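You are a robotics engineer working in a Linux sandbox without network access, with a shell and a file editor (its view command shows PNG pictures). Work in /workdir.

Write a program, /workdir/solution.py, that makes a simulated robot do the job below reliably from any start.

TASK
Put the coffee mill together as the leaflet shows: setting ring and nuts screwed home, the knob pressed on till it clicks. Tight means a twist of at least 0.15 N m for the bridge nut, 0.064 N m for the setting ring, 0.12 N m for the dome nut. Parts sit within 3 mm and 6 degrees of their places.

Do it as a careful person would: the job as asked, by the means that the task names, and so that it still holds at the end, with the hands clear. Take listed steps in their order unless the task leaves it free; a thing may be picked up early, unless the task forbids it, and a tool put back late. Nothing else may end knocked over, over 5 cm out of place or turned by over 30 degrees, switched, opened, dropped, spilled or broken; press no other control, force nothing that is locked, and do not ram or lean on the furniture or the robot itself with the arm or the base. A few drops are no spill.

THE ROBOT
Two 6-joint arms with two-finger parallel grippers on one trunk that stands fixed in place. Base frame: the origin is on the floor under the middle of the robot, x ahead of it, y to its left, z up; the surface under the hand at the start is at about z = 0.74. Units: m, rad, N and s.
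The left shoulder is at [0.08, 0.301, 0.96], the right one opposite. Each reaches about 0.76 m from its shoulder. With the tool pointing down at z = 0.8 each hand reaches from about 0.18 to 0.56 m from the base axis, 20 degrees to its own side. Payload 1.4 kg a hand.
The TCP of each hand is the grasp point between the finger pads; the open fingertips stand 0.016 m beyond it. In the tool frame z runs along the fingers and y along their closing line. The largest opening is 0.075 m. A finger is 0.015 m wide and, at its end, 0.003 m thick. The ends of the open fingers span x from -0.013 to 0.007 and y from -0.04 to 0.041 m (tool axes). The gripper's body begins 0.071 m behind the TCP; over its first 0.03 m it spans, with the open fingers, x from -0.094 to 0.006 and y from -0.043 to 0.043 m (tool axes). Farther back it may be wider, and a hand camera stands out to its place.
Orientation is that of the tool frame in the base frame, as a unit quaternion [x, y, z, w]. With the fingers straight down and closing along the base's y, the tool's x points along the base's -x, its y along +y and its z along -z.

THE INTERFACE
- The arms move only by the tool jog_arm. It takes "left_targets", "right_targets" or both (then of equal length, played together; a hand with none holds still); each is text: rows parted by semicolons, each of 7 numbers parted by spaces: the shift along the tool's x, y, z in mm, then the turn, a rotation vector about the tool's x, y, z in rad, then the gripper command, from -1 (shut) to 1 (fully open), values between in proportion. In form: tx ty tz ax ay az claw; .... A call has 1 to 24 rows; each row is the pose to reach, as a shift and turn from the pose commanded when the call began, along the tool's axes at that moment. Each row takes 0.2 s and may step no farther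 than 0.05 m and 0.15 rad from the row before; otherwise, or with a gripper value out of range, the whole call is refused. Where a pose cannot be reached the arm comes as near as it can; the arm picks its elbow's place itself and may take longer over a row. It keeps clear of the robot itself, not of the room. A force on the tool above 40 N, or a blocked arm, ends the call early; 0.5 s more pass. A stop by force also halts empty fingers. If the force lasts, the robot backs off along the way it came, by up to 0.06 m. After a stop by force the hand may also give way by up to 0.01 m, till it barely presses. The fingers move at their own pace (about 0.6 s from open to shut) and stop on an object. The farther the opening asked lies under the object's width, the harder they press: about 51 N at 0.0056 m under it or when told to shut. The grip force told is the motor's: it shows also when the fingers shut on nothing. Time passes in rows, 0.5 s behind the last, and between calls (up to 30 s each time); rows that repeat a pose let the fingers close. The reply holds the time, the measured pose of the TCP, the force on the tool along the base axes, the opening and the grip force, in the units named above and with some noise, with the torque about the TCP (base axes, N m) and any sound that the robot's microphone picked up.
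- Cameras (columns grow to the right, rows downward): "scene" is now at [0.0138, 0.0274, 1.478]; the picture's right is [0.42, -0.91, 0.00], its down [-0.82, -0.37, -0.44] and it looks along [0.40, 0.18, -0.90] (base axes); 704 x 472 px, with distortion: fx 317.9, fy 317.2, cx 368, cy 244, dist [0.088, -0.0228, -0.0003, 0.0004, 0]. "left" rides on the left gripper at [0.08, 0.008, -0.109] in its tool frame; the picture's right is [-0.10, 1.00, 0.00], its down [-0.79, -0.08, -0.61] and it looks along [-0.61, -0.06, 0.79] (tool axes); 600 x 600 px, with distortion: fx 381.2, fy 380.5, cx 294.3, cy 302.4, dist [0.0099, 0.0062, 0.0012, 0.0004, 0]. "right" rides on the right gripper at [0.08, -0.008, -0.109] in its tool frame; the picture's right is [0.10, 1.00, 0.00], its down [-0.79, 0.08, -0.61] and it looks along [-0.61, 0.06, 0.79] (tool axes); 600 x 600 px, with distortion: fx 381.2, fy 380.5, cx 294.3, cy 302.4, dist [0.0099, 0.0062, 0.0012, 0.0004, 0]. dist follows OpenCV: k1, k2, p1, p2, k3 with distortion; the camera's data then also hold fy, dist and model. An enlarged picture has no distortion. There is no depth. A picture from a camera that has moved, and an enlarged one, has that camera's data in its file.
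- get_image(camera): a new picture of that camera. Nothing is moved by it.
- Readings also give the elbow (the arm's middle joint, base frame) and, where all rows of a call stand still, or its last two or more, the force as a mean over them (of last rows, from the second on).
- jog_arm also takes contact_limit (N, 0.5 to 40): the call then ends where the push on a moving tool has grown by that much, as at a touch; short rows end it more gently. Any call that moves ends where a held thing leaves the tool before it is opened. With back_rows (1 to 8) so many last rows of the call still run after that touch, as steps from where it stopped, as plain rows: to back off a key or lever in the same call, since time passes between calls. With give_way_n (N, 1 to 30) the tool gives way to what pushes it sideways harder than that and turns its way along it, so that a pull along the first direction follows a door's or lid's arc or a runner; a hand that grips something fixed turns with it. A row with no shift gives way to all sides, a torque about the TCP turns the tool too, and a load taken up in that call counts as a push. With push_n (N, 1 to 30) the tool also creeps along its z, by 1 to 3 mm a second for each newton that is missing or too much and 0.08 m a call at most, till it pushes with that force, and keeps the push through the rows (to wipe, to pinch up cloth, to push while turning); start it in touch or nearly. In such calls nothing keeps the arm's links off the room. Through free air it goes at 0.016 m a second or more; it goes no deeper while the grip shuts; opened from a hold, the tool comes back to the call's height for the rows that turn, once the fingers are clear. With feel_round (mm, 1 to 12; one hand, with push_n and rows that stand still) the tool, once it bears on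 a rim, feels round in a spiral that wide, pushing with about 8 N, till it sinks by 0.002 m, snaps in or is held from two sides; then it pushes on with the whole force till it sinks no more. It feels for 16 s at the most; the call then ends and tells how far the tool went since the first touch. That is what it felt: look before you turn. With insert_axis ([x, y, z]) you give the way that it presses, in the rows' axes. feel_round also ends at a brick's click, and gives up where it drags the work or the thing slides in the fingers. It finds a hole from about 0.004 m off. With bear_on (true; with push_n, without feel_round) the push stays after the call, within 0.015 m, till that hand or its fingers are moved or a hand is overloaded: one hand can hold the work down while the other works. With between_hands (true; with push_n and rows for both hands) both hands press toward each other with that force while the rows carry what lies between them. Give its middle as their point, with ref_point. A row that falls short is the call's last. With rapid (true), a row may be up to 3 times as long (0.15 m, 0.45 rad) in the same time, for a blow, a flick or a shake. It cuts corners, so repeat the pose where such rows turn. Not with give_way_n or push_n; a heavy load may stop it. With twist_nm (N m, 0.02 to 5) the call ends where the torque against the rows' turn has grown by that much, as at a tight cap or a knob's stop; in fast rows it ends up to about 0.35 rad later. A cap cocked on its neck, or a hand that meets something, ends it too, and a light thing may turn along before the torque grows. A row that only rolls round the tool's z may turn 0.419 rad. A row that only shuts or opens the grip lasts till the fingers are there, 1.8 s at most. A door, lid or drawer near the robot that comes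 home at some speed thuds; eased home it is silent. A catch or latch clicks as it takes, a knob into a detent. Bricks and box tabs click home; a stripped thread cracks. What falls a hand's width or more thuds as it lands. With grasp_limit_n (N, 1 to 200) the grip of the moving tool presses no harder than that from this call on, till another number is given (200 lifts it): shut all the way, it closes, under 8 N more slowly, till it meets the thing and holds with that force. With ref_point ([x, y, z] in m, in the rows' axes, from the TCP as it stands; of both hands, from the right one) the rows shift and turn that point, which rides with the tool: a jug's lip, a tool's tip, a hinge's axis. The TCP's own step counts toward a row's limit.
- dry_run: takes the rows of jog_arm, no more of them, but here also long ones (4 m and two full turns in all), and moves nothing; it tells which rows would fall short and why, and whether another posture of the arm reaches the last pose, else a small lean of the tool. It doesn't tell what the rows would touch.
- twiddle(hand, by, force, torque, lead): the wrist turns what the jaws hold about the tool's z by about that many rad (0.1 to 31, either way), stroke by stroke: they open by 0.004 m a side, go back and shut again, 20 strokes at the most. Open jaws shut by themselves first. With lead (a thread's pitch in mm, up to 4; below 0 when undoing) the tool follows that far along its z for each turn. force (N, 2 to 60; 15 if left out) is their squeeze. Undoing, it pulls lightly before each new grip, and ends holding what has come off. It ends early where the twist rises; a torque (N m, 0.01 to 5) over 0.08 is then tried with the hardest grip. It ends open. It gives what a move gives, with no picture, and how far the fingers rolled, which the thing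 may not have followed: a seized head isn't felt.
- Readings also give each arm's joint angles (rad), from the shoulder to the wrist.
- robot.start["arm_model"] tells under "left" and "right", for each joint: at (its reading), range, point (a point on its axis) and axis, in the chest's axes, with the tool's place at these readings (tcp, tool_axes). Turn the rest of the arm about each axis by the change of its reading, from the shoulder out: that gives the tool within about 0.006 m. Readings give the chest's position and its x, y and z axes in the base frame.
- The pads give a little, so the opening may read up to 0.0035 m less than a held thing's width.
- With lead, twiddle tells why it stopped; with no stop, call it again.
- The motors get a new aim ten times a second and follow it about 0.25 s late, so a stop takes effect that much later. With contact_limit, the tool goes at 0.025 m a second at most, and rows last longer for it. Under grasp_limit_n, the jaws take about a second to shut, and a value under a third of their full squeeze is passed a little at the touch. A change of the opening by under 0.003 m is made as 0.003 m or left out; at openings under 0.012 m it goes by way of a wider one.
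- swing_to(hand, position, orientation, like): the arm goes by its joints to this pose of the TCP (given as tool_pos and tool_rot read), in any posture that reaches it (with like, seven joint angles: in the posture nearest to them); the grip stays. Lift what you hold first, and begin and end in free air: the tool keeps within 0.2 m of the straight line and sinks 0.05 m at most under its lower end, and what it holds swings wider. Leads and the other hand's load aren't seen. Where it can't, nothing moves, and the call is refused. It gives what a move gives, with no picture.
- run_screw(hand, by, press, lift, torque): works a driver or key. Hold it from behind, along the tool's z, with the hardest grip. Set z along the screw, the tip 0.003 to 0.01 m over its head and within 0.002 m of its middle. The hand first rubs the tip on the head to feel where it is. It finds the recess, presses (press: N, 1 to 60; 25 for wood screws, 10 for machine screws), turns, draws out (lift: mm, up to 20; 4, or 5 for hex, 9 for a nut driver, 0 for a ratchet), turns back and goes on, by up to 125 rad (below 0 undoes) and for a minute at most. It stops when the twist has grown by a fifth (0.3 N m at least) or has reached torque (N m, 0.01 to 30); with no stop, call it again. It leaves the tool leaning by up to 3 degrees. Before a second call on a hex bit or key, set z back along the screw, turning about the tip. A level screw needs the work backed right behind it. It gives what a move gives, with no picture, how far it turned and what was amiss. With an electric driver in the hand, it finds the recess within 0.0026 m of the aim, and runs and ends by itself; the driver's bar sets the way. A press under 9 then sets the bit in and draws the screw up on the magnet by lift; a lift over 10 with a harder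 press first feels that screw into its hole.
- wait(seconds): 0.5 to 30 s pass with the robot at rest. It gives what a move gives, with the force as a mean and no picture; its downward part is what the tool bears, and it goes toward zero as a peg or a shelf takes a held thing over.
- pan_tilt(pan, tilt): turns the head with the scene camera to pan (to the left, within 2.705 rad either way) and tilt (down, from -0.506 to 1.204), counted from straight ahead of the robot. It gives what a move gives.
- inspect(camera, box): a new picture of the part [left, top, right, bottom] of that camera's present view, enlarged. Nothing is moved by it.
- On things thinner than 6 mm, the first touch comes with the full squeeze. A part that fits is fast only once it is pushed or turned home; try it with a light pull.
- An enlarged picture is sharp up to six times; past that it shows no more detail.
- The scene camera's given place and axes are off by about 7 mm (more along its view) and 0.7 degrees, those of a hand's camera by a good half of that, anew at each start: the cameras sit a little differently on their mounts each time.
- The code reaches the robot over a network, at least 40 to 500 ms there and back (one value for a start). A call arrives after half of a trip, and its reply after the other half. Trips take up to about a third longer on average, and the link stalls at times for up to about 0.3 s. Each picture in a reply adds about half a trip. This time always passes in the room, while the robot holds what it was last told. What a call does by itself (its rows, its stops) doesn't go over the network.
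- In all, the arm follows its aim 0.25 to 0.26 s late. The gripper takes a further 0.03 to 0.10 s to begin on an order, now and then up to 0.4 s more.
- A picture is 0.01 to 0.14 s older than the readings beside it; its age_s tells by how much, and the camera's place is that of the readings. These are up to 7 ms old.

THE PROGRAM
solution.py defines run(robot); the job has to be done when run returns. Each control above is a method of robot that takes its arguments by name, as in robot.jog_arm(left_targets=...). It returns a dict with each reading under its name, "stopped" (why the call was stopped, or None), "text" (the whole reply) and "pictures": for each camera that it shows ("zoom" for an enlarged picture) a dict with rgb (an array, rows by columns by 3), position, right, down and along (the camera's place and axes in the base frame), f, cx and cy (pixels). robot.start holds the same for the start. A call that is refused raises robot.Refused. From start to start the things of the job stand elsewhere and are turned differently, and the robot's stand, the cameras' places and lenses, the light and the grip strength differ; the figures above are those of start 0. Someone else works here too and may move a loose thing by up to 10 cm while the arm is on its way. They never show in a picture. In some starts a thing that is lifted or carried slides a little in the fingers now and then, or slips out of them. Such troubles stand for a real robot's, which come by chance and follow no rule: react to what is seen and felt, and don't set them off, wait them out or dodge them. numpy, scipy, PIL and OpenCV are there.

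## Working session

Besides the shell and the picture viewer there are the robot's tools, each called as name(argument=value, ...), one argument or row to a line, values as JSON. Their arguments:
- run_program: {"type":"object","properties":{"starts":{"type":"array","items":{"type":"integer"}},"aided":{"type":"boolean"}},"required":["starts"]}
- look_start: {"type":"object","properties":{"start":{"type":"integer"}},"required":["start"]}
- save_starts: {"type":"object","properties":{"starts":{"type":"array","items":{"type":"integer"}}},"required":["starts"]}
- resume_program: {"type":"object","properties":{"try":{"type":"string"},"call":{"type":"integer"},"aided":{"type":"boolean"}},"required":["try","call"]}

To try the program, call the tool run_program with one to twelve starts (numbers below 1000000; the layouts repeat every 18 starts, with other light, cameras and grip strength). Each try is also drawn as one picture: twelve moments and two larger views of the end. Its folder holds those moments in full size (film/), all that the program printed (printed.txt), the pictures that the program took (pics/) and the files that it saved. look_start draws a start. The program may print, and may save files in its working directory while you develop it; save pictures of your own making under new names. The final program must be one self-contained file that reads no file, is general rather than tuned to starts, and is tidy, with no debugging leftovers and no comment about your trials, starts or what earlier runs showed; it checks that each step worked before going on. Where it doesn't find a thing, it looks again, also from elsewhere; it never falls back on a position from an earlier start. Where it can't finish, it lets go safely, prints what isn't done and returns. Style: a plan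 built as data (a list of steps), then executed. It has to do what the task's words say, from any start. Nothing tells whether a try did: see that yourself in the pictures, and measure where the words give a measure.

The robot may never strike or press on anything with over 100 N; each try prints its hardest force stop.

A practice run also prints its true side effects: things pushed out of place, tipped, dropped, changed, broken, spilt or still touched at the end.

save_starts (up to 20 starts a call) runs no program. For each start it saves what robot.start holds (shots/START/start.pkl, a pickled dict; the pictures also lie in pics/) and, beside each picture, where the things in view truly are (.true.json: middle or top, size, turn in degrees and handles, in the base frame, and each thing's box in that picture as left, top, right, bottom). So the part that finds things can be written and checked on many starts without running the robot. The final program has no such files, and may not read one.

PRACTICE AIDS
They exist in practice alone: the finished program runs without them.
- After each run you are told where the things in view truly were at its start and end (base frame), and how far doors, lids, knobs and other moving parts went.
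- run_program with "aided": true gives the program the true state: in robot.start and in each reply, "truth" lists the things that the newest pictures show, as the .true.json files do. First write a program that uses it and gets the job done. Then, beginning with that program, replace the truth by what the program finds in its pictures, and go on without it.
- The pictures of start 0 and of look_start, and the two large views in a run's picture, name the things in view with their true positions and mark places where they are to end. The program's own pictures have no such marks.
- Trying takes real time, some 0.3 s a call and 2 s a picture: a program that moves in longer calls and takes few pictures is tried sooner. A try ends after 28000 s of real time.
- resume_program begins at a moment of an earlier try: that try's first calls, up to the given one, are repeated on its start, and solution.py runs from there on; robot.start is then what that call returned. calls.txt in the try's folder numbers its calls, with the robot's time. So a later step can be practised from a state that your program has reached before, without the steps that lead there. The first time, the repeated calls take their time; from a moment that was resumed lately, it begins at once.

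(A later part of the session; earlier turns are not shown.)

```bash
cd /workdir && cat src/62_world.py src/65_rig.py src/70_eyes.py
```

```text
# ---------------------------------------------------------------- the things on the table

class Body:
    """A thing whose pose is kept within its parent: the room (None), the arm that holds it, or the case."""

    def __init__(self, name, kind, belief):
        self.name, self.kind, self.belief = name, kind, belief
        self.shape = SHAPES[kind]
        self.cloud = self.shape.cloud()
        if kind in BOARDS:
            self.cloud = self.cloud[self.cloud[:, 2] > BOARD]
        self.parent, self.known, self.missed_at = None, False, []

    def frame(self):
        return self.belief.follow(self.parent.frame() if self.parent else self.belief.fixed(pose()), self.name)

    @property
    def T(self):
        return self.frame().T

    @property
    def local(self):
        return self.belief.values[self.name]

    def put(self, T, doubt, parent=None):
        self.belief.put(self.name, T, doubt)
        self.parent, self.known = parent, True

    def hand_to(self, parent):
        frame = self.frame()
        self.belief.replace(self.name, frame.seen_from(parent.frame()) if parent else frame)
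        self.parent = parent

    def respin(self, by):
        """Count the turn of a round body from elsewhere."""
        self.belief.values[self.name] = self.local @ turn(z=by)

    def sink(self, by):
        self.belief.values[self.name] = shift(z=-by) @ self.local

    def unsettle(self, shifts, turns, about=None):
        """It may have moved by about this much (m, rad) along its parent's axes, turning about a point of its own."""
        point = self.local[:3, :3] @ (self.shape.centre if about is None else about)
        self.belief.blur(self.name, about_point(point, shifts, turns))

    def level_at(self, height, deviation=0.2 * MM):
        """It is known to stand upright at this height within its parent."""
        frame = self.belief.follow(self.belief.fixed(pose()), self.name)
        self.belief.observe(frame.J[2:5], np.r_[height - frame.T[2, 3], rotvec(swing(frame.T[:3, 2], UP))[:2]],
                            (deviation, 0.004, 0.004))


class World:
    """The arms, the things and the room between them."""

    def __init__(self, start):
        self.belief = Belief()
        self.arms = {hand: Arm(hand, start, self.belief) for hand in SIDES}
        self.bodies = {name: Body(name, name.rstrip(' 12'), self.belief) for name in NAMES}
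        self.belief.put('scene camera', pose(), spread(5 * MM, 5 * MM, 9 * MM, [0.01] * 3))

    def __getitem__(self, name):
        return self.bodies[name]

    def other(self, arm):
        return next(other for other in self.arms.values() if other is not arm)

    def known(self, *apart):
        return [body for body in self.bodies.values() if body.known and getattr(body.parent, 'known', True) and body not in apart]

    def floor(self, points, margin=0.002):
        """Height of the table or board under the points; a board counts from margin outside its edges."""
        height = np.full(points.shape[:-1], TABLE)
        for board in (self[name] for name in BOARDS if self[name].known):
            within = np.abs(apply(inv(board.local), points)[..., :2]) < board.shape.high[:2] + margin
            height[within.all(-1)] = TABLE + BOARD
        return height

    def inland(self, points):
        """How far points are within the outline of both boards, where the table is sure to be."""
        corners = np.vstack([apply(self[name].T, self[name].shape.corners)[:, :2] for name in BOARDS])
        sides = ConvexHull(corners).equations
        return -(points[..., :2] @ sides[:, :2].T + sides[:, 2]).max(-1)

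    def elbow_room(self, points, *apart):
        """How far points are from the nearest thing, seen from above."""
        things = np.vstack([apply(body.T, body.cloud) for body in self.known(*apart)])
        return cKDTree(things[:, :2]).query(points[..., :2])[0]

    def keep_above_floor(self, body):
        """A body that seems sunk into the table or a board lies that much higher."""
        points = apply(body.T, body.shape.corners)
        sunk = (self.floor(points, -0.003) - points[:, 2]).max()
        if sunk > 0.0015 and body.kind not in FACING:
            self.belief.observe(body.frame().J[2:3], np.array([sunk]), [0.0015])
            body.unsettle(1.5 * MM, 0)

    def obstacles(self, arm, *apart, arms=True):
        """Points on all that an arm must keep clear of, other than the table and the boards' tops."""
        clouds = [apply(body.T, body.cloud) for body in self.known(arm.load, *apart)]
        clouds += [other.skin() for other in self.arms.values() if arms and other is not arm]
        edges = [np.linspace((PLATE.high[0], -0.45, z), (PLATE.high[0], 0.45, z), 60) for z in (0.81, 0.84, 0.866)]
        return np.vstack(clouds + edges)

    def headroom(self, tools, opening):
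        """How far the fingers and the housings are above the table, for one tool pose or many."""
        rooms = []
        for corners in hand_corners(opening):
            points = corners @ np.swapaxes(tools[..., :3, :3], -1, -2) + tools[..., None, :3, 3]
            room = np.minimum(points[..., 2] - self.floor(points), box_distance(points, PLATE.low, PLATE.high) - 0.002)
            rooms.append(room.min(-1))
        return rooms

    def clearance(self, hand, T, opening, obstacles, floor=True):
        """The least gap around the fingers, and around the rest of the arm, with the tool at T."""
        fingers, rest = self.headroom(T, opening)
        fingers = fingers if floor else 1.0
        near = apply(inv(T), obstacles[((obstacles - apply(T, (0, 0, -0.09))) ** 2).sum(1) < 0.19 ** 2])
        fingers = finger_distance(near[near[:, 2] > -0.1], opening).min(initial=fingers)
        near = near[near[:, 2] < -0.03]
        rest = min(box_distance(near, *box).min(initial=rest) for box in HOUSINGS)
        for (radius, _), (a, b) in list(zip(LINKS, link_ends(hand, inverse(hand, T))))[1:]:
            tall = obstacles[obstacles[:, 2] > min(a[2], b[2]) - 0.08] - a
            along = np.clip(tall @ (b - a) / norm(b - a) ** 2, 0, 1)
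            rest = min(np.linalg.norm(tall - np.outer(along, b - a), axis=1).min(initial=1), b[2] - TABLE - BOARD,
                       rest + radius) - radius
        return fingers, rest

    def load_clearance(self, shape, T, obstacles):
        corners = apply(T, shape.corners)
        near = obstacles[((obstacles - apply(T, shape.centre)) ** 2).sum(1) < (shape.radius + 0.05) ** 2]
        return box_distance(apply(inv(T), near), shape.low, shape.high).min(initial=(corners[:, 2] - self.floor(corners)).min())
# ---------------------------------------------------------------- driving the robot

class Trouble(Exception):
    """A step has not gone as it should."""


class Rig:
    """The robot's controls, with the joints' friction made up for."""

    def __init__(self, robot, world):
        self.robot, self.world = robot, world
        self.reply = robot.start
        self.heard = ''

    def call(self, control, **arguments):
        try:
            reply = getattr(self.robot, control)(**arguments)
        except self.robot.Refused as refusal:
            raise Trouble(f'{control} was refused: {refusal}') from refusal
        self.reply = reply
        self.heard += str(reply.get('heard', ''))
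        self.take_readings()
        return reply

    def clicked(self):
        return 'snap' in self.heard or 'click' in self.heard

    def fell_short(self):
        return any('out of reach' in key for key in self.reply)

    def take_readings(self):
        for hand, arm in self.world.arms.items():
            told = forward(hand, joint_angles(hand, self.reply[hand + '_joint angles']))
            arm.read(pose(told[:3, :3], self.reply[hand + '_tool_pos']))
            arm.opening = self.reply[hand + '_width']

    def anchor(self, arm):
        """Rows count from the robot's own aim, which it does not tell. Set that aim to where the arm stands."""
        aim = forward(arm.hand, arm.q + arm.sag(arm.q))
        with contextlib.suppress(Trouble):
            self.call('swing_to', hand=arm.hand, position=aim[:3, 3].tolist(), like=self.reply[arm.hand + '_joint angles'],
                      orientation=Rotation.from_matrix(aim[:3, :3]).as_quat().tolist())
            arm.aim = aim
            self.take_readings()

    def command(self, arm, aims, **options):
        """Play these commanded joint angles, a row each. Tells whether all were played."""
        rows = [arm.aim]
        for q in aims:
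            aim = forward(arm.hand, q + arm.sag(q))
            step = gap(rows[-1], aim)
            count = int(max(norm(step[:3]) / 0.048, norm(step[3:]) / 0.146) / (3 if options.get('rapid') else 1)) + 1
            rows += [nudged(aim, step * ((k + 1) / count - 1)) for k in range(count)]
        for first in range(1, len(rows), 24):
            chunk = rows[first:first + 24]
            steps = [inv(arm.aim) @ T for T in chunk]
            text = ';'.join(' '.join(f'{v:.5f}' for v in (*step[:3, 3] / MM, *rotvec(step[:3, :3]), arm.asked / WIDEST * 2 - 1))
                            for step in steps)
            reply = self.call('jog_arm', **{arm.hand + '_targets': text}, **options)
            whole = not reply['stopped'] and not self.fell_short()
            arm.aim = chunk[-1] if whole else forward(arm.hand, arm.q + arm.sag(arm.q))
            self.take_readings()
            if 'blocked' in (reply['stopped'] or ''):
                raise Trouble(f'the {arm.hand} arm is blocked')
            if not whole:
                return False
        return True

    def follow(self, arm, path, pace=1.0, **options):
        """Move the joints through a path of readings, easing in and out."""
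        path = np.vstack([arm.q, path])
        lengths = np.maximum(np.linalg.norm(np.diff(path, axis=0) * LEVERS, axis=1) / 0.035,
                             np.abs(np.diff(path, axis=0)).max(1) / 0.125) / pace
        along = np.r_[0, np.cumsum(lengths + 1e-9)]
        count = int(np.ceil(along[-1] + 1.5 * min(along[-1], 1.5)))
        speeds = np.minimum(np.minimum(np.arange(count), np.arange(count)[::-1]) + 1, 3)
        marks = np.cumsum(speeds) / speeds.sum() * along[-1]
        rows = np.array([np.interp(marks, along, joint) for joint in path.T]).T
        aims, lead, last = [], np.clip(arm.lead, -STICKING / 2, STICKING / 2), arm.q
        for q in rows:
            moves = np.abs(q - last) > 0.0018
            lead = np.where(moves, np.sign(q - last) * STICKING, lead)
            last = np.where(moves, q, last)
            aims.append(last + lead)
        return self.command(arm, aims, **options)

    def nudge(self, arm, change):
        """Turn the joints by a little, first taking up their friction."""
        way = np.sign(change) * (np.abs(change) > 0.001)
        lead = np.where(way, way * np.maximum(way * arm.lead, 0.7 * STICKING) + 0.8 * change,
                        np.clip(arm.lead, -STICKING / 2, STICKING / 2))
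        return self.command(arm, [arm.q + lead])

    def settle(self, arm, goal, point=pose(), tolerances=(0.55 * MM, 0.55 * MM, 1.3 * MM, 0.017, 0.017, 0.025)):
        """Bring a frame that rides with the tool to the goal. The wrist does the finest part of it."""
        weights = 1 / np.array(tolerances)
        for _ in range(7):
            T = arm.T
            miss = gap(T @ point, goal) * weights
            if np.abs(miss).max() < 1:
                return True
            J = jacobian(arm.hand, arm.q)
            J[:3] -= skew((T @ point - T)[:3, 3]) @ J[3:]
            J = J * weights[:, None]
            for reluctance in ((60, 1e4, 1e4, 30, 30, 30), (20, 20, 20, 10, 10, 10)):
                change = np.linalg.solve(J.T @ J + spread(reluctance), J.T @ miss)
                if np.abs(miss - J @ change).max() < 0.75:
                    break
            self.nudge(arm, change)
        return False

    def glide(self, arm, *goals, pace=0.6, **options):
        """Move the tool in straight lines."""
        path, T = [], arm.T
        for goal in goals:
            step = gap(T, goal)
            count = int(max(norm(step[:3]) / 0.012, norm(step[3:]) / 0.1)) + 1
            path += [arm.nearest(nudged(T, step * (k + 1) / count)) for k in range(count)]
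            T = goal
        return self.follow(arm, path, pace, **options)

    def press(self, arm, force, rest=None, rows=3):
        """Lean on what the tool touches with this force (N), from where it stands or from the readings rest."""
        rest = arm.q if rest is None else rest
        torques = jacobian(arm.hand, rest)[:3].T @ force
        aim, last = rest + torques / STIFFNESS + STICKING * np.tanh(torques / STIFFNESS / STICKING), arm.q + arm.lead
        return self.command(arm, np.linspace(last, aim, rows + 1)[1:])

    def relax(self, arm):
        """Stop leaning on anything."""
        self.command(arm, np.linspace(arm.q + arm.lead, arm.q, 3)[1:])

    def grip(self, arm, opening, squeeze=200, relaxed=False):
        """Set the fingers' opening, or shut them with that force."""
        if relaxed:
            self.relax(arm)
        arm.asked = min(opening, WIDEST)
        self.command(arm, [arm.q + arm.lead], grasp_limit_n=squeeze)

    def travel(self, arm, q, opening=None):
        """Go to these readings by a free way: straight if that is clear, else over the top."""
        world, hand = self.world, arm.hand
        self.anchor(arm)
        obstacles = world.obstacles(arm)
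        error = inv(forward(hand, arm.q)) @ arm.T, inv(forward(hand, q)) @ arm.frame(q).T
        wide = max(arm.opening, opening or 0)

        def room(q, share):
            T = forward(hand, q) @ nudged(error[0], gap(*error) * share)
            gaps = world.clearance(hand, T, wide, obstacles)
            return min(*gaps, world.load_clearance(arm.load.shape, T @ arm.load.local, obstacles) if arm.load else 1)

        def shortfall(path):
            steps = [np.linspace(a, b, int(np.abs((b - a) * LEVERS).sum() / 0.015) + 2)[1:] for a, b in zip(path, path[1:])]
            steps = np.vstack(steps)
            ends = np.minimum(*(np.abs((steps - end) * LEVERS).sum(1) * 0.2 + least
                                for end, least in zip((path[0], path[-1]), at_ends)))
            worst = 0.0
            for k in np.argsort(np.abs(np.arange(len(steps)) - len(steps) / 2)):
                worst = max(worst, min(0.025, ends[k]) - room(steps[k], k / len(steps)))
                if worst >= best[0]:
                    break
            return worst

        at_ends = room(arm.q, 0) - 0.002, room(q, 1) - 0.002
        best = (0.02, None)
        for path in self.ways(hand, arm.q, q):
            best = min(best, (shortfall(path), path), key=first)
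            if best[0] <= 0:
                break
        if best[0] > 0.012:
            raise Trouble(f'no free way for the {hand} arm')
        arm.asked = arm.asked if opening is None else min(opening, WIDEST)
        if not self.follow(arm, best[1][1:], 0.8 if arm.load else 1.1) or np.abs(arm.lead).max() > 0.07:
            self.relax(arm)
            raise Trouble(f'the {hand} arm was stopped on its way')

    @staticmethod
    def ways(hand, start, end):
        """Paths between two sets of joint angles, from the most direct to the most cautious."""
        def raised(q, height, inward):
            T = forward(hand, q)
            out = unit((T[:3, 3] - foot(hand)) * (1, 1, 0))
            T[:3, 3] += UP * max(height - T[2, 3], 0) - out * inward
            lifted = inverse(hand, T)
            return np.clip(lifted, LIMITS[:, 0] + 0.06, LIMITS[:, 1] - 0.06)

        yield [start, end]
        for inward in (0.0, 0.07, 0.15):
            for height in (0.84, 0.89, 0.94, 0.99, 1.04):
                up, over = raised(start, height, inward), raised(end, height, inward)
                yield [start, up, over, end]
                yield [start, raised(start, height, 0), up, np.r_[over[0], up[1:]], over, raised(end, height, 0), end]

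    def park(self, arm):
        """Fold an arm away to its own side, out of the head's view. What it holds stays over the table."""
        q = np.array([-SIDES[arm.hand] * 1.6, 0.35, 1.4, 1.3, 0.0, 0.0])
        if arm.load:
            x, y, _ = self.world[arm.hand + ' board'].T[:3, 3] - foot(arm.hand)
            q = np.array([np.arctan2(y, x), 0.55, 1.25, 1.25, 0.0, arm.q[5]])
        if np.abs(q - arm.q).max() > 0.1:
            self.travel(arm, q)
# ---------------------------------------------------------------- looking

Sighting = collections.namedtuple('Sighting', 'fit good')


class Eyes:
    """Takes pictures and lets the belief learn from them."""

    def __init__(self, rig):
        self.rig, self.world, self.belief = rig, rig.world, rig.world.belief
        self.whole = {camera: View(picture) for camera, picture in rig.robot.start['pictures'].items()}

    def camera(self, view):
        if view.camera == 'scene':
            return self.belief.follow(self.belief.fixed(view.told), 'scene camera')
        return self.world.arms[view.camera].camera()

    def picture(self, camera, points=None, least=150):
        """A new picture, enlarged around the points if any are given."""
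        whole, robot = self.whole[camera], self.rig.robot
        whole.camera = camera
        if points is None:
            view = View(robot.get_image(camera=camera)['pictures'][camera])
        else:
            whole.T = self.camera(whole).T
            pixels = np.clip(whole.project(points), 0, whole.size)
            aspect = whole.size / whole.size[0]
            half = min(max((np.ptp(pixels, axis=0) / aspect).max() * 0.55 + 12, least / 2), whole.size[0] / 2) * aspect
            middle = np.clip((pixels.min(0) + pixels.max(0)) / 2, half, whole.size - half)
            view = View(robot.inspect(camera=camera, box=np.r_[middle - half, middle + half].astype(int).tolist())
                        ['pictures']['zoom'])
        view.camera, whole.told = camera, view.told
        if camera != 'scene':
            arm = self.world.arms[camera]
            arm.read(view.told @ inv(arm.mount))
        view.T = self.camera(view).T
        return view

    def mosaic(self, points, f=1600.0):
        """One sharp picture from the head of all that lies around the points, put together from enlarged ones."""
        whole = self.whole['scene']
        whole.T = self.camera(whole).T
        pixels, size = np.clip(whole.project(points), 1, whole.size - 1), whole.size * whole.f / f
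        low = np.minimum(pixels.min(0), whole.size - size)
        high = np.maximum(pixels.max(0) - size, low)
        corners = itertools.product(*map(np.linspace, low, high, np.ceil((high - low) / size / 0.9).astype(int) + 1))
        boxes = [np.r_[at, at + size].astype(int).tolist() for at in corners
                 if ((pixels >= at) & (pixels <= at + size)).all(1).any()]
        tiles = [self.rig.robot.inspect(camera='scene', box=box)['pictures']['zoom'] for box in boxes]
        view = stitched(tiles, f)
        view.camera = 'scene'
        view.T = self.camera(view).T
        return view

    def blinds(self, view):
        """The parts of the robot that may hide something in a view."""
        solids = [(PLATE, pose())]
        for hand, arm in self.world.arms.items():
            solids += arm.solids()[:2 if hand == view.camera else None]
        return solids

    def in_the_way(self, view, body, blinds):
        back = inv(view.T)
        return [(shape, back @ T) for shape, T in blinds + [(other.shape, other.T) for other in self.world.known(body)]]

    def share_shown(self, view, body, blinds):
        """How much of a body is within a view and not hidden by anything else."""
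        points = apply(inv(view.T) @ body.T, body.shape.skin[0][::4])
        return np.mean(view.within(view.pixels(points)) & ~hidden(points, self.in_the_way(view, body, blinds), 0.004))

    def fit(self, view, body, blinds):
        frame = body.frame().seen_from(self.camera(view))
        return frame, match(view, body.shape, frame.T, self.belief.doubt(frame), self.in_the_way(view, body, blinds))

    def measure(self, view, body, blinds, least=0.4):
        """Fit a body to a view, and learn from that if the fit is good. Returns the fit and whether it was."""
        frame, fit = self.fit(view, body, blinds)
        good = bool(fit) and fit.quality >= least and fit.surprise < 30
        if good:
            self.belief.learn(frame.J, fit.information, fit.pull)
            view.T = self.camera(view).T
        return Sighting(fit, good)

    def follow_slide(self, view, body, pinch):
        """Allow for a slide in the fingers if the picture is explained clearly better by one."""
        blinds, before = self.blinds(view), self.belief.P.copy()
        merits = []
        for shifts, turns in ((0, 0), ((2.5 * MM, 0.3 * MM, 2.5 * MM), (0.02, 0.1, 0.02))):
            body.unsettle(shifts, turns, pinch)
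            fit = self.fit(view, body, blinds)[1]
            merits.append(fit.merit() if fit else -1)
        if merits[1] < merits[0] + 0.06:
            self.belief.P = before

    def measure_all(self, view, bodies, blinds):
        """Measure the bodies in turn. Returns how well those on the table fit, and the good fits by body."""
        seen = {body: self.measure(view, body, blinds) for body in bodies}
        tried = [each for body, each in seen.items() if each.fit and not isinstance(body.parent, Arm)]
        weights = [min(len(fit.trace.points), 100) + 1 for fit, _ in tried]
        score = np.average([fit.quality * good for fit, good in tried], weights=weights) if len(tried) > 1 else 1.0
        return score, {body: fit for body, (fit, good) in seen.items() if good}

    def take_in(self, view, apart=()):
        """Learn from all known things that show in a view. Returns the good fits by body.

        Where a hand's wide view shows little as expected, its arm or the mill may be farther off than was thought."""
        blinds, case, sizes = self.blinds(view), self.world['case'], {}
        for body in self.world.known(self.world['leaflet'], *apart):
            pixels = view.project(apply(body.T, body.shape.skin[0]))
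            pixels = pixels[view.within(pixels)]
            if len(pixels) > (8 if body.kind in BOARDS else 60):
                sizes[body] = body.kind not in BOARDS, np.ptp(pixels, axis=0).sum() * len(pixels)
        shown, before = sorted(sizes, key=sizes.get, reverse=True), self.belief.state()
        score, fits = self.measure_all(view, shown, blinds)
        if score > 0.44 or view.camera == 'scene' or view.f > 1.2 * self.whole[view.camera].f:
            return fits
        best = max(score + 0.12, 0.42), fits, self.belief.state()
        guesses = [(self.world.arms[view.camera].unlearn, body) for body in shown if not isinstance(body.parent, Arm)][:4]
        guesses += [(lambda: case.unsettle((12 * MM, 12 * MM, 0), (0, 0, 0.08)), case)] * (case in shown and not case.parent)
        for loosen, anchor in guesses:
            self.belief.restore(before)
            loosen()
            trial = self.measure_all(view, sorted(shown, key=lambda body: body is not anchor), blinds)
            best = max(best, (*trial, self.belief.state()), key=first)
        self.belief.restore(best[2])
        view.T = self.camera(view).T
        return best[1]

    def look(self, arm, *bodies):
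        """Look at these bodies with a hand's camera. Returns the good fits by body."""
        points = np.vstack([apply(body.T, body.shape.corners) for body in bodies]) if bodies else None
        return self.take_in(self.picture(arm.hand, points, 200))

    def glance(self, body):
        """Look at a body from the head, which sees across the hands' line of sight."""
        return self.take_in(self.picture('scene', apply(body.T, body.shape.corners), 118))

    def find_fingers(self, arm):
        """Learn from the fingers' outline how the hand's camera really sits."""
        tips = [(x, y, z) for x in (-0.02, 0.007) for y in (-arm.opening / 2, arm.opening / 2) for z in (-0.02, TIP)]
        view = self.picture(arm.hand, apply(arm.T, tips), 230)
        frame = arm.frame().seen_from(arm.camera())
        fit = match(view, fingers_shape(arm.opening), frame.T, self.belief.doubt(frame), [(PALM, frame.T @ shift(z=0.012))])
        if fit and fit.quality > 0.25:
            self.belief.learn(frame.J, fit.information, fit.pull)
```

```bash
cd /workdir && cat src/72_search.py src/78_finder.py src/80_hands.py
```

```text
# ---------------------------------------------------------------- finding things in a picture

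# The materials' colours (see hues) less that of the table, and how much they vary.
COLOURS = {'table': ((0, 0, 0), (0.035, 0.04, 0.25)), 'pine': ((-0.11, -0.02, 0.1), (0.03, 0.04, 0.25)),
           'paper': ((-0.21, -0.31, 0.25), (0.05, 0.06, 0.25)), 'black': ((-0.2, -0.33, -0.75), (0.06, 0.08, 0.35)),
           'brass': ((0.12, 0.7, -0.4), (0.13, 0.27, 0.5)), 'copper': ((0.32, 0.27, -0.3), (0.1, 0.15, 0.4)),
           'oak': ((0.08, 0.08, -0.55), (0.05, 0.07, 0.33)), 'red': ((0.67, -0.26, -0.64), (0.14, 0.08, 0.35)),
           'steel': ((-0.13, -0.2, -0.1), (0.1, 0.15, 0.5)), 'walnut': ((0.14, -0.02, -0.95), (0.1, 0.15, 0.45))}
# The part of the room in which things are looked for: least and greatest x and y.
WORKPLACE = np.array([(0.13, -0.55), (0.74, 0.8)])


def hues(rgb):
    """The logarithms of red over green, of green over blue, and of green."""
    return cv2.transform(np.log(rgb.astype(np.float32) + 6), np.array([(1.0, -1, 0), (0, 1, -1), (0, 1, 0)]))


def density(colours, material):
    mean, deviations = np.float32(COLOURS[material])
    return np.exp(-0.5 * (((colours - mean) / deviations) ** 2).sum(-1)) / deviations.prod()


class Palette:
    """A small copy of a view: how much each pixel looks like each material, and which pixels are not yet explained."""

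    def __init__(self, world, view, blinds):
        self.world, self.view = world, view
        zoom = view.f * max(-view.T[2, 2], 0.5) / (view.T[2, 3] - TABLE)
        self.scale = min(1.0, 500 / zoom)
        self.zoom = zoom * self.scale
        small = cv2.resize(view.rgb, None, fx=self.scale, fy=self.scale, interpolation=cv2.INTER_AREA)
        self.free = cv2.erode(np.uint8(small.any(-1)), np.ones((3, 3)))
        self.cover(blinds + [(body.shape, body.T) for body in world.known() if body.kind not in BOARDS])
        colours = hues(small)
        colours -= self.cast(colours) if self.free.any() else 0
        densities = {material: density(colours, material) for material in COLOURS}
        wood = densities['table'] + densities['pine']
        self.likeness = {material: d / (wood + d * (material != 'pine') + 3) for material, d in densities.items()}
        top = cv2.morphologyEx(np.uint8(wood > 150), cv2.MORPH_OPEN, np.ones((9, 9)))
        if top.any():
            cv2.fillConvexPoly(top, cv2.convexHull(cv2.findNonZero(top)), 1)
            self.free &= cv2.dilate(top, np.ones((13, 13)))
        xx, xy, yy = gradients(np.log(np.float32(small) + 25))
        self.edginess = np.dstack([xx, xy, yy]) * ((xx + yy) / ((xx + yy) ** 2 + 0.13 ** 4))[..., None]

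    def cover(self, solids):
        """Nothing else is to be found where these solids show."""
        for shape, T in solids:
            tris = apply(inv(self.view.T) @ T, shape.tris)
            for tri in np.clip(self.view.pixels(tris[tris[..., 2].min(1) > 0.005]) * self.scale, -5000, 5000):
                cv2.fillConvexPoly(self.free, np.int32(np.rint(tri)), 0)

    def cast(self, colours):
        """The table's colour in this light."""
        rows, columns = (each[::7] for each in np.nonzero(self.free))
        ground = self.view.on_level(np.c_[columns, rows] / self.scale, TABLE)
        outward = (np.abs(ground[:, :2] - WORKPLACE.mean(0)) / np.ptp(WORKPLACE, axis=0)).max(1)
        middle = np.argsort(outward)[:max((outward < 0.5).sum() // 2, 50)]
        seen = colours[rows[middle], columns[middle]]
        pine = 0.02 + 0.96 * (self.world.floor(ground[middle]) > TABLE) if all(self.world[b].known for b in BOARDS) else 0.5
        return max((np.median(seen, 0) + (redder, 0, 0) for redder in np.arange(-0.04, 0.14, 0.01)), key=lambda cast:
                   np.log(pine * density(seen - cast, 'pine') + (1 - pine) * density(seen - cast, 'table') + 30).sum())

    def likely_pixels(self, body):
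        """Where a body's colours gather and, unless it is large, edges run all ways."""
        shape = body.shape

        def gathered(values):
            return cv2.GaussianBlur(np.float32(values), (0, 0), np.sqrt(shape.area.sum()) * self.zoom / 6.5)

        score = gathered(self.free * np.max([self.likeness[material] for material in set(shape.paint)], 0))
        if body.kind not in FACING:
            xx, xy, yy = gathered(self.edginess * cv2.erode(self.free, np.ones((5, 5)))[..., None]).transpose(2, 0, 1)
            score = (score + 0.05) * (xx + yy - np.hypot(xx - yy, 2 * xy))
        peaks = [at for at in summits(score, 4 if shape.radius > 0.07 else 8) if score[at] > score.max() / 20]
        if body.kind in BOARDS:
            peaks = sorted(peaks[:2], key=lambda at: at[1], reverse=body.kind == 'right board')[:1]
        return (np.reshape(peaks, (-1, 2))[:, ::-1] + 0.5) / self.scale - 0.5

    def tint(self, shape, T):
        """How well the picture's colours go with a shape at T, from 0 to 1."""
        points, which = apply(T, shape.skin[0]), shape.skin[1]
        facing = np.maximum((unit(self.view.T[:3, 3] - points) * (shape.normals[which] @ T[:3, :3].T)).sum(1), 0)
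        pixels = self.view.project(points)
        columns, rows = np.clip((pixels + 0.5) * self.scale, 0, np.array(self.free.shape[::-1]) - 1).astype(int).T
        like = sum(self.likeness[material][rows, columns] * (shape.paint[which] == material) for material in set(shape.paint))
        shown = facing * self.view.within(pixels) * self.free[rows, columns]
        return float(like @ shown / max(shown.sum(), 0.6 * facing.sum()))


@dataclasses.dataclass
class Rest:
    """A way in which a shape may lie; by how much its height and tilt may differ from that, and how unusual it is."""
    shape: Shape
    middle: np.ndarray
    turn: np.ndarray
    rise: float
    tilt: float
    odd: float

    @property
    def T(self):
        return shift(*self.middle) @ self.turn @ shift(*-self.shape.centre)

    def doubt(self, aside):
        return about_point(apply(self.turn, self.shape.centre), (aside, aside, self.rise), (self.tilt, self.tilt, 0.2))


Find = collections.namedtuple('Find', 'merit fit rest')


class Search:
    """Finds things in a view. Colour suggests where to look; the outline tells what lies there, and how."""

    def __init__(self, eyes, view, by_colour=True):
        self.eyes, self.world, self.view, self.blinds = eyes, eyes.world, view, eyes.blinds(view)
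        self.palette = Palette(self.world, view, self.blinds) if by_colour else None

    def tint(self, shape, T):
        return self.palette.tint(shape, T) if self.palette else 1.0

    def rests(self, body, pixel):
        """The ways in which a body may lie with its middle at a pixel."""
        world, view, shape = self.world, self.view, body.shape
        spot = view.on_level(pixel, TABLE + BOARD / 2 + min(shape.centre[2], 0.02))
        ring = level(circle(shape.radius + 0.004, 16), 0) * (shape.radius < 0.1)
        floors = world.floor(spot + ring)
        downhill = (floors.max() - floors) @ ring
        fixtures = [apply(world[name].T, world[name].cloud) for name in BOARDS if world[name].known and body.kind in ON_RESTS]
        spot = view.on_level(pixel, TABLE + BOARD + REST + shape.centre[2])
        raised = any(np.linalg.norm((points - spot)[:, :2], axis=1).min() < 0.6 * shape.radius for points in fixtures)
        for T, leaning, odd in postures(body.kind, downhill):
            height = -apply(T, shape.corners - shape.centre)[:, 2].min()
            floor = TABLE if leaning else world.floor(view.on_level([pixel], TABLE + BOARD + height))[0] + REST * raised
            tilt = 0.12 if norm(downhill) or abs(T[2, 2]) < 0.9 else 0.04 if body.kind in ON_RESTS else 0.01
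            yield Rest(shape, view.on_level(pixel, floor + height), T, 0.005 if norm(downhill) else 0.0007, tilt, odd)

    def propped(self, rest, pixel):
        """The ways in which a rest may be tipped by something under one side."""
        radius = rest.shape.radius
        middle, most = self.view.on_level(pixel, rest.middle[2] + 0.005), min(0.02 / radius, 0.5)
        return [Rest(rest.shape, middle, turn(*way * most * share, spin) @ rest.turn, 0.005, 0.1, rest.odd + 0.05)
                for way in circle(1, 8) for share in (0.5, 1) for spin in (-0.08, 0, 0.08)]

    def guesses(self, body, pixel, reach, rests=None):
        """Each rest near a pixel, slid to where its outline lies best on the picture's edges, with a score."""
        view, shape, found = self.view, body.shape, []
        rests = rests or list(self.rests(body, pixel))
        size = shape.radius * view.f / max(apply(inv(view.T), rests[0].middle)[2], 0.05)
        scale = min(1.0, (36 if shape.radius > 0.05 else 22) / size)
        edges = EdgeMap(view, pixel - 2 * size, pixel + 2 * size, scale)
        span = int(reach * size * scale) + 1
        for rest in rests:
            trace = Trace(view, shape, inv(view.T) @ rest.T, (), 60)
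            if len(trace.points) > 15:
                score = edges.slide(trace.pixels, trace.normals, (span, span))
                at = np.unravel_index(score.argmax(), score.shape)
                rest.middle = view.on_level(pixel + (np.array(at[::-1]) - span) / scale, rest.middle[2])
                found.append((score[at] + 0.3 * min(self.tint(shape, rest.T), 0.6) - rest.odd, rest, 1.6 / scale))
        return sorted(found, key=first, reverse=True)

    def best(self, body, pixels):
        """The best find of a body near any of the pixels."""
        view, shape, belief, camera = self.view, body.shape, self.world.belief, self.eyes.camera(self.view)
        others, axes = self.eyes.in_the_way(view, body, self.blinds), twice(view.T[:3, :3].T)

        def fitted(rest, start, width):
            frame = belief.fixed(rest.T).seen_from(camera)
            fit = Fit(view, shape, start, frame.T, axes @ rest.doubt(0.02) @ axes.T + belief.doubt(frame), others, width)
            colour = min(1.0, 0.25 + 5 * shape.radius + 1.6 * self.tint(shape, view.T @ fit.T))
            refuted = any(norm(rest.middle - spot) < 0.02 for spot in body.missed_at)
            return Find((fit.merit() - rest.odd) * colour - 0.08 * refuted, fit, rest)

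        def refined(finds):
            best = max(finds, key=first, default=Find(0.0, None, None))
            if best.merit < 0.2:
                return best
            starts, width = likely_starts(view, best.fit.trace, axes @ best.rest.doubt(0.1 * shape.radius) @ axes.T / 6)
            return max([best] + [fitted(best.rest, start, width) for start in starts], key=first)

        rough = sorted((guess for pixel in pixels for guess in self.guesses(body, pixel, 0.8)[:1]), key=first, reverse=True)
        finds = [fitted(rest, inv(view.T) @ rest.T, width) for score, near, _ in rough[:3] if score > rough[0][0] - 0.15
                 for _, rest, width in self.guesses(body, view.project(near.middle), 0.25)[:6]]
        best = refined(finds)
        if 0.2 < best.merit < 0.5 and body.kind not in (*FACING, 'case'):
            pixel = view.pixels(apply(best.fit.T, shape.centre))
            propped = self.guesses(body, pixel, 0.25, self.propped(best.rest, pixel))[:4]
            best = max(best, refined([fitted(rest, inv(view.T) @ rest.T, width) for _, rest, width in propped]), key=first)
        return best

    def find(self, body):
        """Look for a body all over the view, and learn its pose if it is there."""
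        find = self.best(body, self.palette.likely_pixels(body))
        if find.merit > (0.36 if body.shape.radius > 0.04 else 0.45):
            self.adopt(body, find)
            self.palette.cover([] if body.kind in BOARDS else [(body.shape, body.T)])

    def adopt(self, body, find):
        before = self.world.belief.values.get(body.name, pose())
        body.put(find.rest.T, find.rest.doubt(0.02))
        self.world.belief.learn(body.frame().seen_from(self.eyes.camera(self.view)).J, find.fit.information, find.fit.pull)
        self.world.keep_above_floor(body)
        if body.kind == 'case':
            askew = yaw_of(inv(body.local) @ before)
            covered = any(other.parent is body for other in self.world.known())
            body.respin(askew - wrap(askew, np.pi / 2 if covered else np.pi))
        self.view.T = self.eyes.camera(self.view).T
# ---------------------------------------------------------------- looking for things

class Lost(Trouble):
    """A body is not where it was thought to be."""

    def __init__(self, body, how):
        super().__init__(f'the {body.name} {how}')
        self.body = body


def table_grid(step):
    return np.array([(*spot, TABLE) for spot in itertools.product(*map(np.arange, *WORKPLACE + step / 2, (step, step)))])


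class Finder:
    """Looks for things with the head, and with the hands where the head does not see them."""

    def __init__(self, rig, eyes):
        self.rig, self.eyes, self.world = rig, eyes, rig.world

    def missing(self):
        """The things that are not known, in the order in which they are best looked for."""
        return sorted((body for body in self.world.bodies.values() if not body.known), key=lambda body: -body.shape.radius)

    def search(self, view):
        """Learn from all that is known in a view, forget what should show in it and does not, and look for the rest."""
        fits, blinds = self.eyes.take_in(view), self.eyes.blinds(view)
        for body in self.world.known(*fits):
            if not body.parent and body.kind not in FACING and self.eyes.share_shown(view, body, blinds) > 0.8:
                body.known = False
        search = Search(self.eyes, view)
        for body in self.missing():
            if body.kind not in FACING or body.kind in BOARDS and view.camera == 'scene':
                search.find(body)

    def survey(self):
        """Look over the whole table with the head."""
        rig, eyes, leaflet = self.rig, self.eyes, self.world['leaflet']
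        for arm in self.world.arms.values():
            rig.park(arm)
        rig.call('pan_tilt', pan=0.15, tilt=1.05)
        whole = eyes.picture('scene')
        if not (leaflet.known and eyes.measure(whole, leaflet, eyes.blinds(whole)).good):
            leaflet.known = False
            Search(eyes, whole).find(leaflet)
        self.search(eyes.mosaic(table_grid(0.02)))

    def view_of(self, arm, point, distance, azimuths=ALL_ROUND, slants=(0.1, 0.4, 0.65, 0.9)):
        """Move a hand so that its camera looks at a point from one of these sides. Returns its picture, or None."""
        world = self.world
        solids = [(body.shape, body.T) for body in world.known() if norm(apply(body.T, body.shape.centre) - point) > 0.03]
        cameras = [shift(*point) @ turn(z=azimuth) @ turn(y=slant) @ shift(z=distance) @ DOWN @ turn(z=roll - np.pi / 2)
                   for azimuth in azimuths for slant in slants for roll in (-0.4, 0, 0.4)]
        cameras = [T for T in cameras if not hidden(apply(inv(T), [point]), [(s, inv(T) @ at) for s, at in solids], 0.02)[0]]
        if not cameras:
            return None
        grip = types.SimpleNamespace(tool=inv(arm.mount), opening=WIDEST, width=WIDEST, back=-0.02, cost=0.0)
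        holds = Holds(world, arm, Station(cameras, 0 * UP), [grip], world.obstacles(arm, arms=False))
        if (at := holds.best()) is None:
            return None
        self.rig.park(world.other(arm))
        self.rig.travel(arm, arm.solve(holds.tools[at]), WIDEST)
        return self.eyes.picture(arm.hand)

    def seek(self, body):
        """Find a body: from the head, then with a hand wherever the head's view is blocked, then all over."""
        world, eyes = self.world, self.eyes
        if not body.known:
            self.survey()
        if body.known:
            return
        head, spots = inv(eyes.whole['scene'].told), table_grid(0.015)
        solids = [(other.shape, head @ other.T) for other in world.known() if other.kind not in FACING]
        wanted = 0.05 + hidden(apply(head, spots), solids) * (world.elbow_room(spots) > 0.012)
        near = cKDTree(spots).query_ball_point(spots, 0.13)
        for _ in range(9):
            k = np.argmax([wanted[each].sum() for each in near])
            spot = np.average(spots[near[k]], 0, wanted[near[k]] ** 2)
            wanted[near[k]] *= 0.1
            arm = min(world.arms.values(), key=lambda arm: norm(foot(arm.hand) - spot) + bool(arm.load))
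            if not world.other(arm).load and (view := self.view_of(arm, spot + UP * 0.015, 0.25)):
                self.search(view)
            if body.known:
                return
        raise Trouble(f'the {body.name} is nowhere to be seen')

    def confirm(self, arm, body):
        """Look closely at a body with a hand that is over it. Tells whether it lies about as was thought."""
        eyes, before = self.eyes, body.T
        wide = eyes.picture(arm.hand)
        seen = body in eyes.take_in(wide)
        view = eyes.picture(arm.hand, apply(body.T, body.shape.corners), 200)
        fit = eyes.take_in(view).get(body)
        if body.shape.turned and not body.parent and (seen or fit):
            search = Search(eyes, view, by_colour=False)
            find = search.best(body, [view.project(apply(body.T, body.shape.centre))])
            if find.merit > max(fit.quality + 0.04 if fit else 0, 0.5):
                search.adopt(body, find)
        elif not (seen or fit):
            body.known = False
            Search(eyes, wide).find(body)
        if not body.known:
            body.missed_at.append(apply(before, body.shape.centre))
            raise Lost(body, 'is not where it was')
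        body.missed_at.clear()
        moved = gap(*(T @ shift(*body.shape.centre) for T in (stood(body.T, before, body.shape.turned), body.T)))
        return norm(moved[:3]) < 0.007 and abs(moved[2]) < 0.004 and norm(moved[3:]) < 0.1

    def close_up(self, body):
        """Learn better how a body lies, with the nearer hand."""
        middle = apply(body.T, body.shape.centre)
        arm = min(self.world.arms.values(), key=lambda arm: norm(foot(arm.hand) - middle))
        if self.view_of(arm, middle, 0.2):
            self.confirm(arm, body)

    def face_case(self):
        """From above the case looks the same when turned half round. See from the sides where its opening is."""
        eyes, case, votes = self.eyes, self.world['case'], []
        for hand, askew in zip(['right', 'left'] * 3, (0.2, 0.2, 0.5, 0.5, 0.75, 0.75)):
            sides = yaw_of(case.T) + np.add.outer((-np.pi / 2, np.pi / 2), (-askew, askew)).ravel()
            view = self.view_of(self.world.arms[hand], apply(case.T, (0, 0, 0.04)), 0.26, sides, (0.65, 0.8, 0.95, 1.1))
            if view and case not in eyes.take_in(view):
                raise Lost(case, 'is not where it was')
            if view:
                view = eyes.picture(hand, apply(case.T, case.shape.corners))
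                eyes.take_in(view)
                votes.append(preference(view, case.shape, [inv(view.T) @ case.T @ turn(z=half) for half in (0, np.pi)],
                                        eyes.in_the_way(view, case, eyes.blinds(view))))
            if len(votes) > 1 and abs(sum(votes)) > 0.3:
                return case.respin(np.pi * (sum(votes) < 0))
        raise Trouble('the case does not show its opening')
# ---------------------------------------------------------------- taking up and putting down

ROUGH = (1.2 * MM, 1.2 * MM, 3 * MM, 0.025, 0.025, 0.025)


class Hands:
    """Moves things about, watching them all the way."""

    def __init__(self, rig, eyes):
        self.rig, self.eyes, self.world, self.belief = rig, eyes, rig.world, rig.world.belief
        self.finder = Finder(rig, eyes)

    def approach(self, arm, body, grip, tool):
        """Bring the open hand before a body, to grip it with the tool at this pose. Tells whether that still suits."""
        if body.shape.turned:
            body.respin(yaw_of(inv(body.T) @ tool @ inv(grip.tool)))
        self.rig.park(self.world.other(arm))
        self.rig.travel(arm, arm.nearest(tool @ shift(z=-grip.back)), grip.opening)
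        suits = self.finder.confirm(arm, body)
        if body.shape.turned:
            body.respin(yaw_of(inv(body.T) @ tool @ inv(grip.tool)))
        return suits

    def take(self, arm, body, grip):
        """Close the fingers on a body that lies before them."""
        rig, eyes = self.rig, self.eyes
        for back in (grip.back, grip.back - 0.016):
            rig.glide(arm, body.T @ grip.tool @ shift(z=-back))
            eyes.look(arm, body)
        rig.settle(arm, body.T @ grip.tool @ shift(z=-back), tolerances=ROUGH)
        rig.glide(arm, body.T @ grip.tool @ shift(z=-0.001), pace=0.3)
        eyes.look(arm, body)
        rig.settle(arm, body.T @ grip.tool, tolerances=(1.1 * MM, 1.1 * MM, 0.7 * MM, 0.025, 0.025, 0.025))
        rig.grip(arm, 0.0, 200 if body.kind == 'case' else 40)
        if not -0.0045 < arm.opening - grip.width < 0.003:
            rig.grip(arm, grip.opening)
            rig.glide(arm, arm.T @ shift(z=-grip.back))
            raise Lost(body, 'is not between the fingers')
        body.hand_to(arm)
        arm.load, arm.grip = body, grip
        body.unsettle((0.3 * MM, 1.5 * MM, 0.3 * MM), (0.04, 0.012, 0.04), grip.place[:3, 3])
        self.between_pads(body, grip)
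        if body.kind == 'funnel':
            body.unsettle(0.5 * MM, 0.1, grip.place[:3, 3])

    def between_pads(self, body, grip):
        """The pads centre what they hold, and square up its flat or straight sides."""
        place = self.belief.follow(self.belief.fixed(pose()), body.name) @ grip.place
        axes = place.T[:3, {'knob': [], 'bridge': [2], 'crank': [2]}.get(body.kind, [0, 2])].T
        self.belief.observe(np.vstack([place.J[1], np.cross(axes, (0, 1, 0)) @ place.J[3:]]),
                            -np.r_[place.T[1, 3], axes[:, 1]], [0.25 * MM] + [0.015] * len(axes))

    def watch(self, arm, least=300):
        """Look at what an arm holds and at what is around it. The body may have slid in the fingers, or out."""
        body, eyes = arm.load, self.eyes
        if arm.opening < arm.grip.width * 0.5 - 0.001:
            body.hand_to(None)
            arm.load = None
            raise Lost(body, 'has slipped out of the fingers')
        view = eyes.picture(arm.hand, apply(body.T, body.shape.corners), least)
        eyes.follow_slide(view, body, arm.grip.place[:3, 3])
        return eyes.take_in(view)

    def lift(self, arm, way):
        self.rig.glide(arm, shift(*way) @ arm.T, pace=0.4)
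        arm.load.unsettle(0.2 * MM, 0.015, arm.grip.place[:3, 3])
        self.watch(arm, 200)

    def carry(self, arm, T):
        """Bring the held body to about this pose. Returns the good fits of a look around there."""
        try:
            self.rig.travel(arm, arm.nearest(T @ inv(arm.load.local)))
        finally:
            fits = self.watch(arm, 600)
        return fits

    def hold_at(self, arm, *stations):
        """The station and the pose that are best for a body as an arm holds it. The fingers may have to stop a little short."""
        grips, obstacles = [copy.copy(arm.grip) for _ in range(3)], self.world.obstacles(arm, arms=False)
        for short, grip in enumerate(grips):
            grip.tool, grip.cost = inv(arm.load.local) @ shift(z=-1.5 * short * MM), 2 * short
        options = [Holds(self.world, arm, station, grips, obstacles) for station in stations]
        for holds in sorted(options, key=lambda holds: holds.costs.min()):
            if (at := holds.best()) is not None:
                return holds.station, holds.station.poses[at[0]]
        raise Trouble(f'the {body.name} cannot be put there as it is held')

    def let_go(self, arm, parent=None, fall=0.0):
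        body, grip = arm.load, arm.grip
        body.hand_to(parent)
        arm.load = None
        self.rig.grip(arm, grip.opening)
        body.sink(fall)
        body.unsettle((0.7 * MM, 0.7 * MM, 1.5 * MM), 0.03)
        self.rig.glide(arm, arm.T @ shift(z=-grip.back), pace=0.4)

    def put_down(self, arm, *stations):
        rig, body = self.rig, arm.load
        station, goal = self.hold_at(arm, *stations)
        self.carry(arm, shift(*station.way) @ goal)
        for height, pace in ((0.004, 0.4), (-0.002, 0.15)):
            rig.glide(arm, shift(z=height) @ goal @ inv(body.local), pace=pace)
        self.let_go(arm)
        if goal[2, 2] > 0.99 and body.kind != 'crank':
            body.level_at(goal[2, 3], 0.3 * MM)
        self.finder.confirm(arm, body)

    def set_aside(self, body):
        """Put a body on a free spot, if need be just as it is held."""
        stations = stages(self.world, body)
        arm = body.parent if isinstance(body.parent, Arm) else self.fetch(body, stations[0])
        as_held = [shift(z=0.004) @ rested(body.shape, T @ body.T) for T in spun(pose(), 12)]
        self.put_down(arm, *stations, *(Station(shift(*spot) @ as_held, cost=20) for spot in free_spots(self.world, body)[0]))

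    def fetch(self, body, station):
        """Get hold of a body in a way that will do at the station, changing hands or grips if need be."""
        if isinstance(arm := body.parent, Arm):
            with contextlib.suppress(Trouble):
                if arm.grip.misses < 2 and self.hold_at(arm, station):
                    return arm
            self.set_aside(body)
        changes = 0
        for _ in range(12):
            self.finder.seek(body)
            way = station.way if body.parent else UP * 0.025
            try:
                arm, grip, tool, stop = route(self.world, body, station, CHANGE_OF_GRIP * (1 + changes ** 2))
            except Trouble:
                self.finder.close_up(body)
                raise
            if self.approach(arm, body, grip, tool):
                self.take(arm, body, grip)
                self.lift(arm, way)
                if stop is station:
                    return arm
                self.put_down(arm, stop)
                changes += 1
        raise Trouble(f'no good hold on the {body.name}')
```

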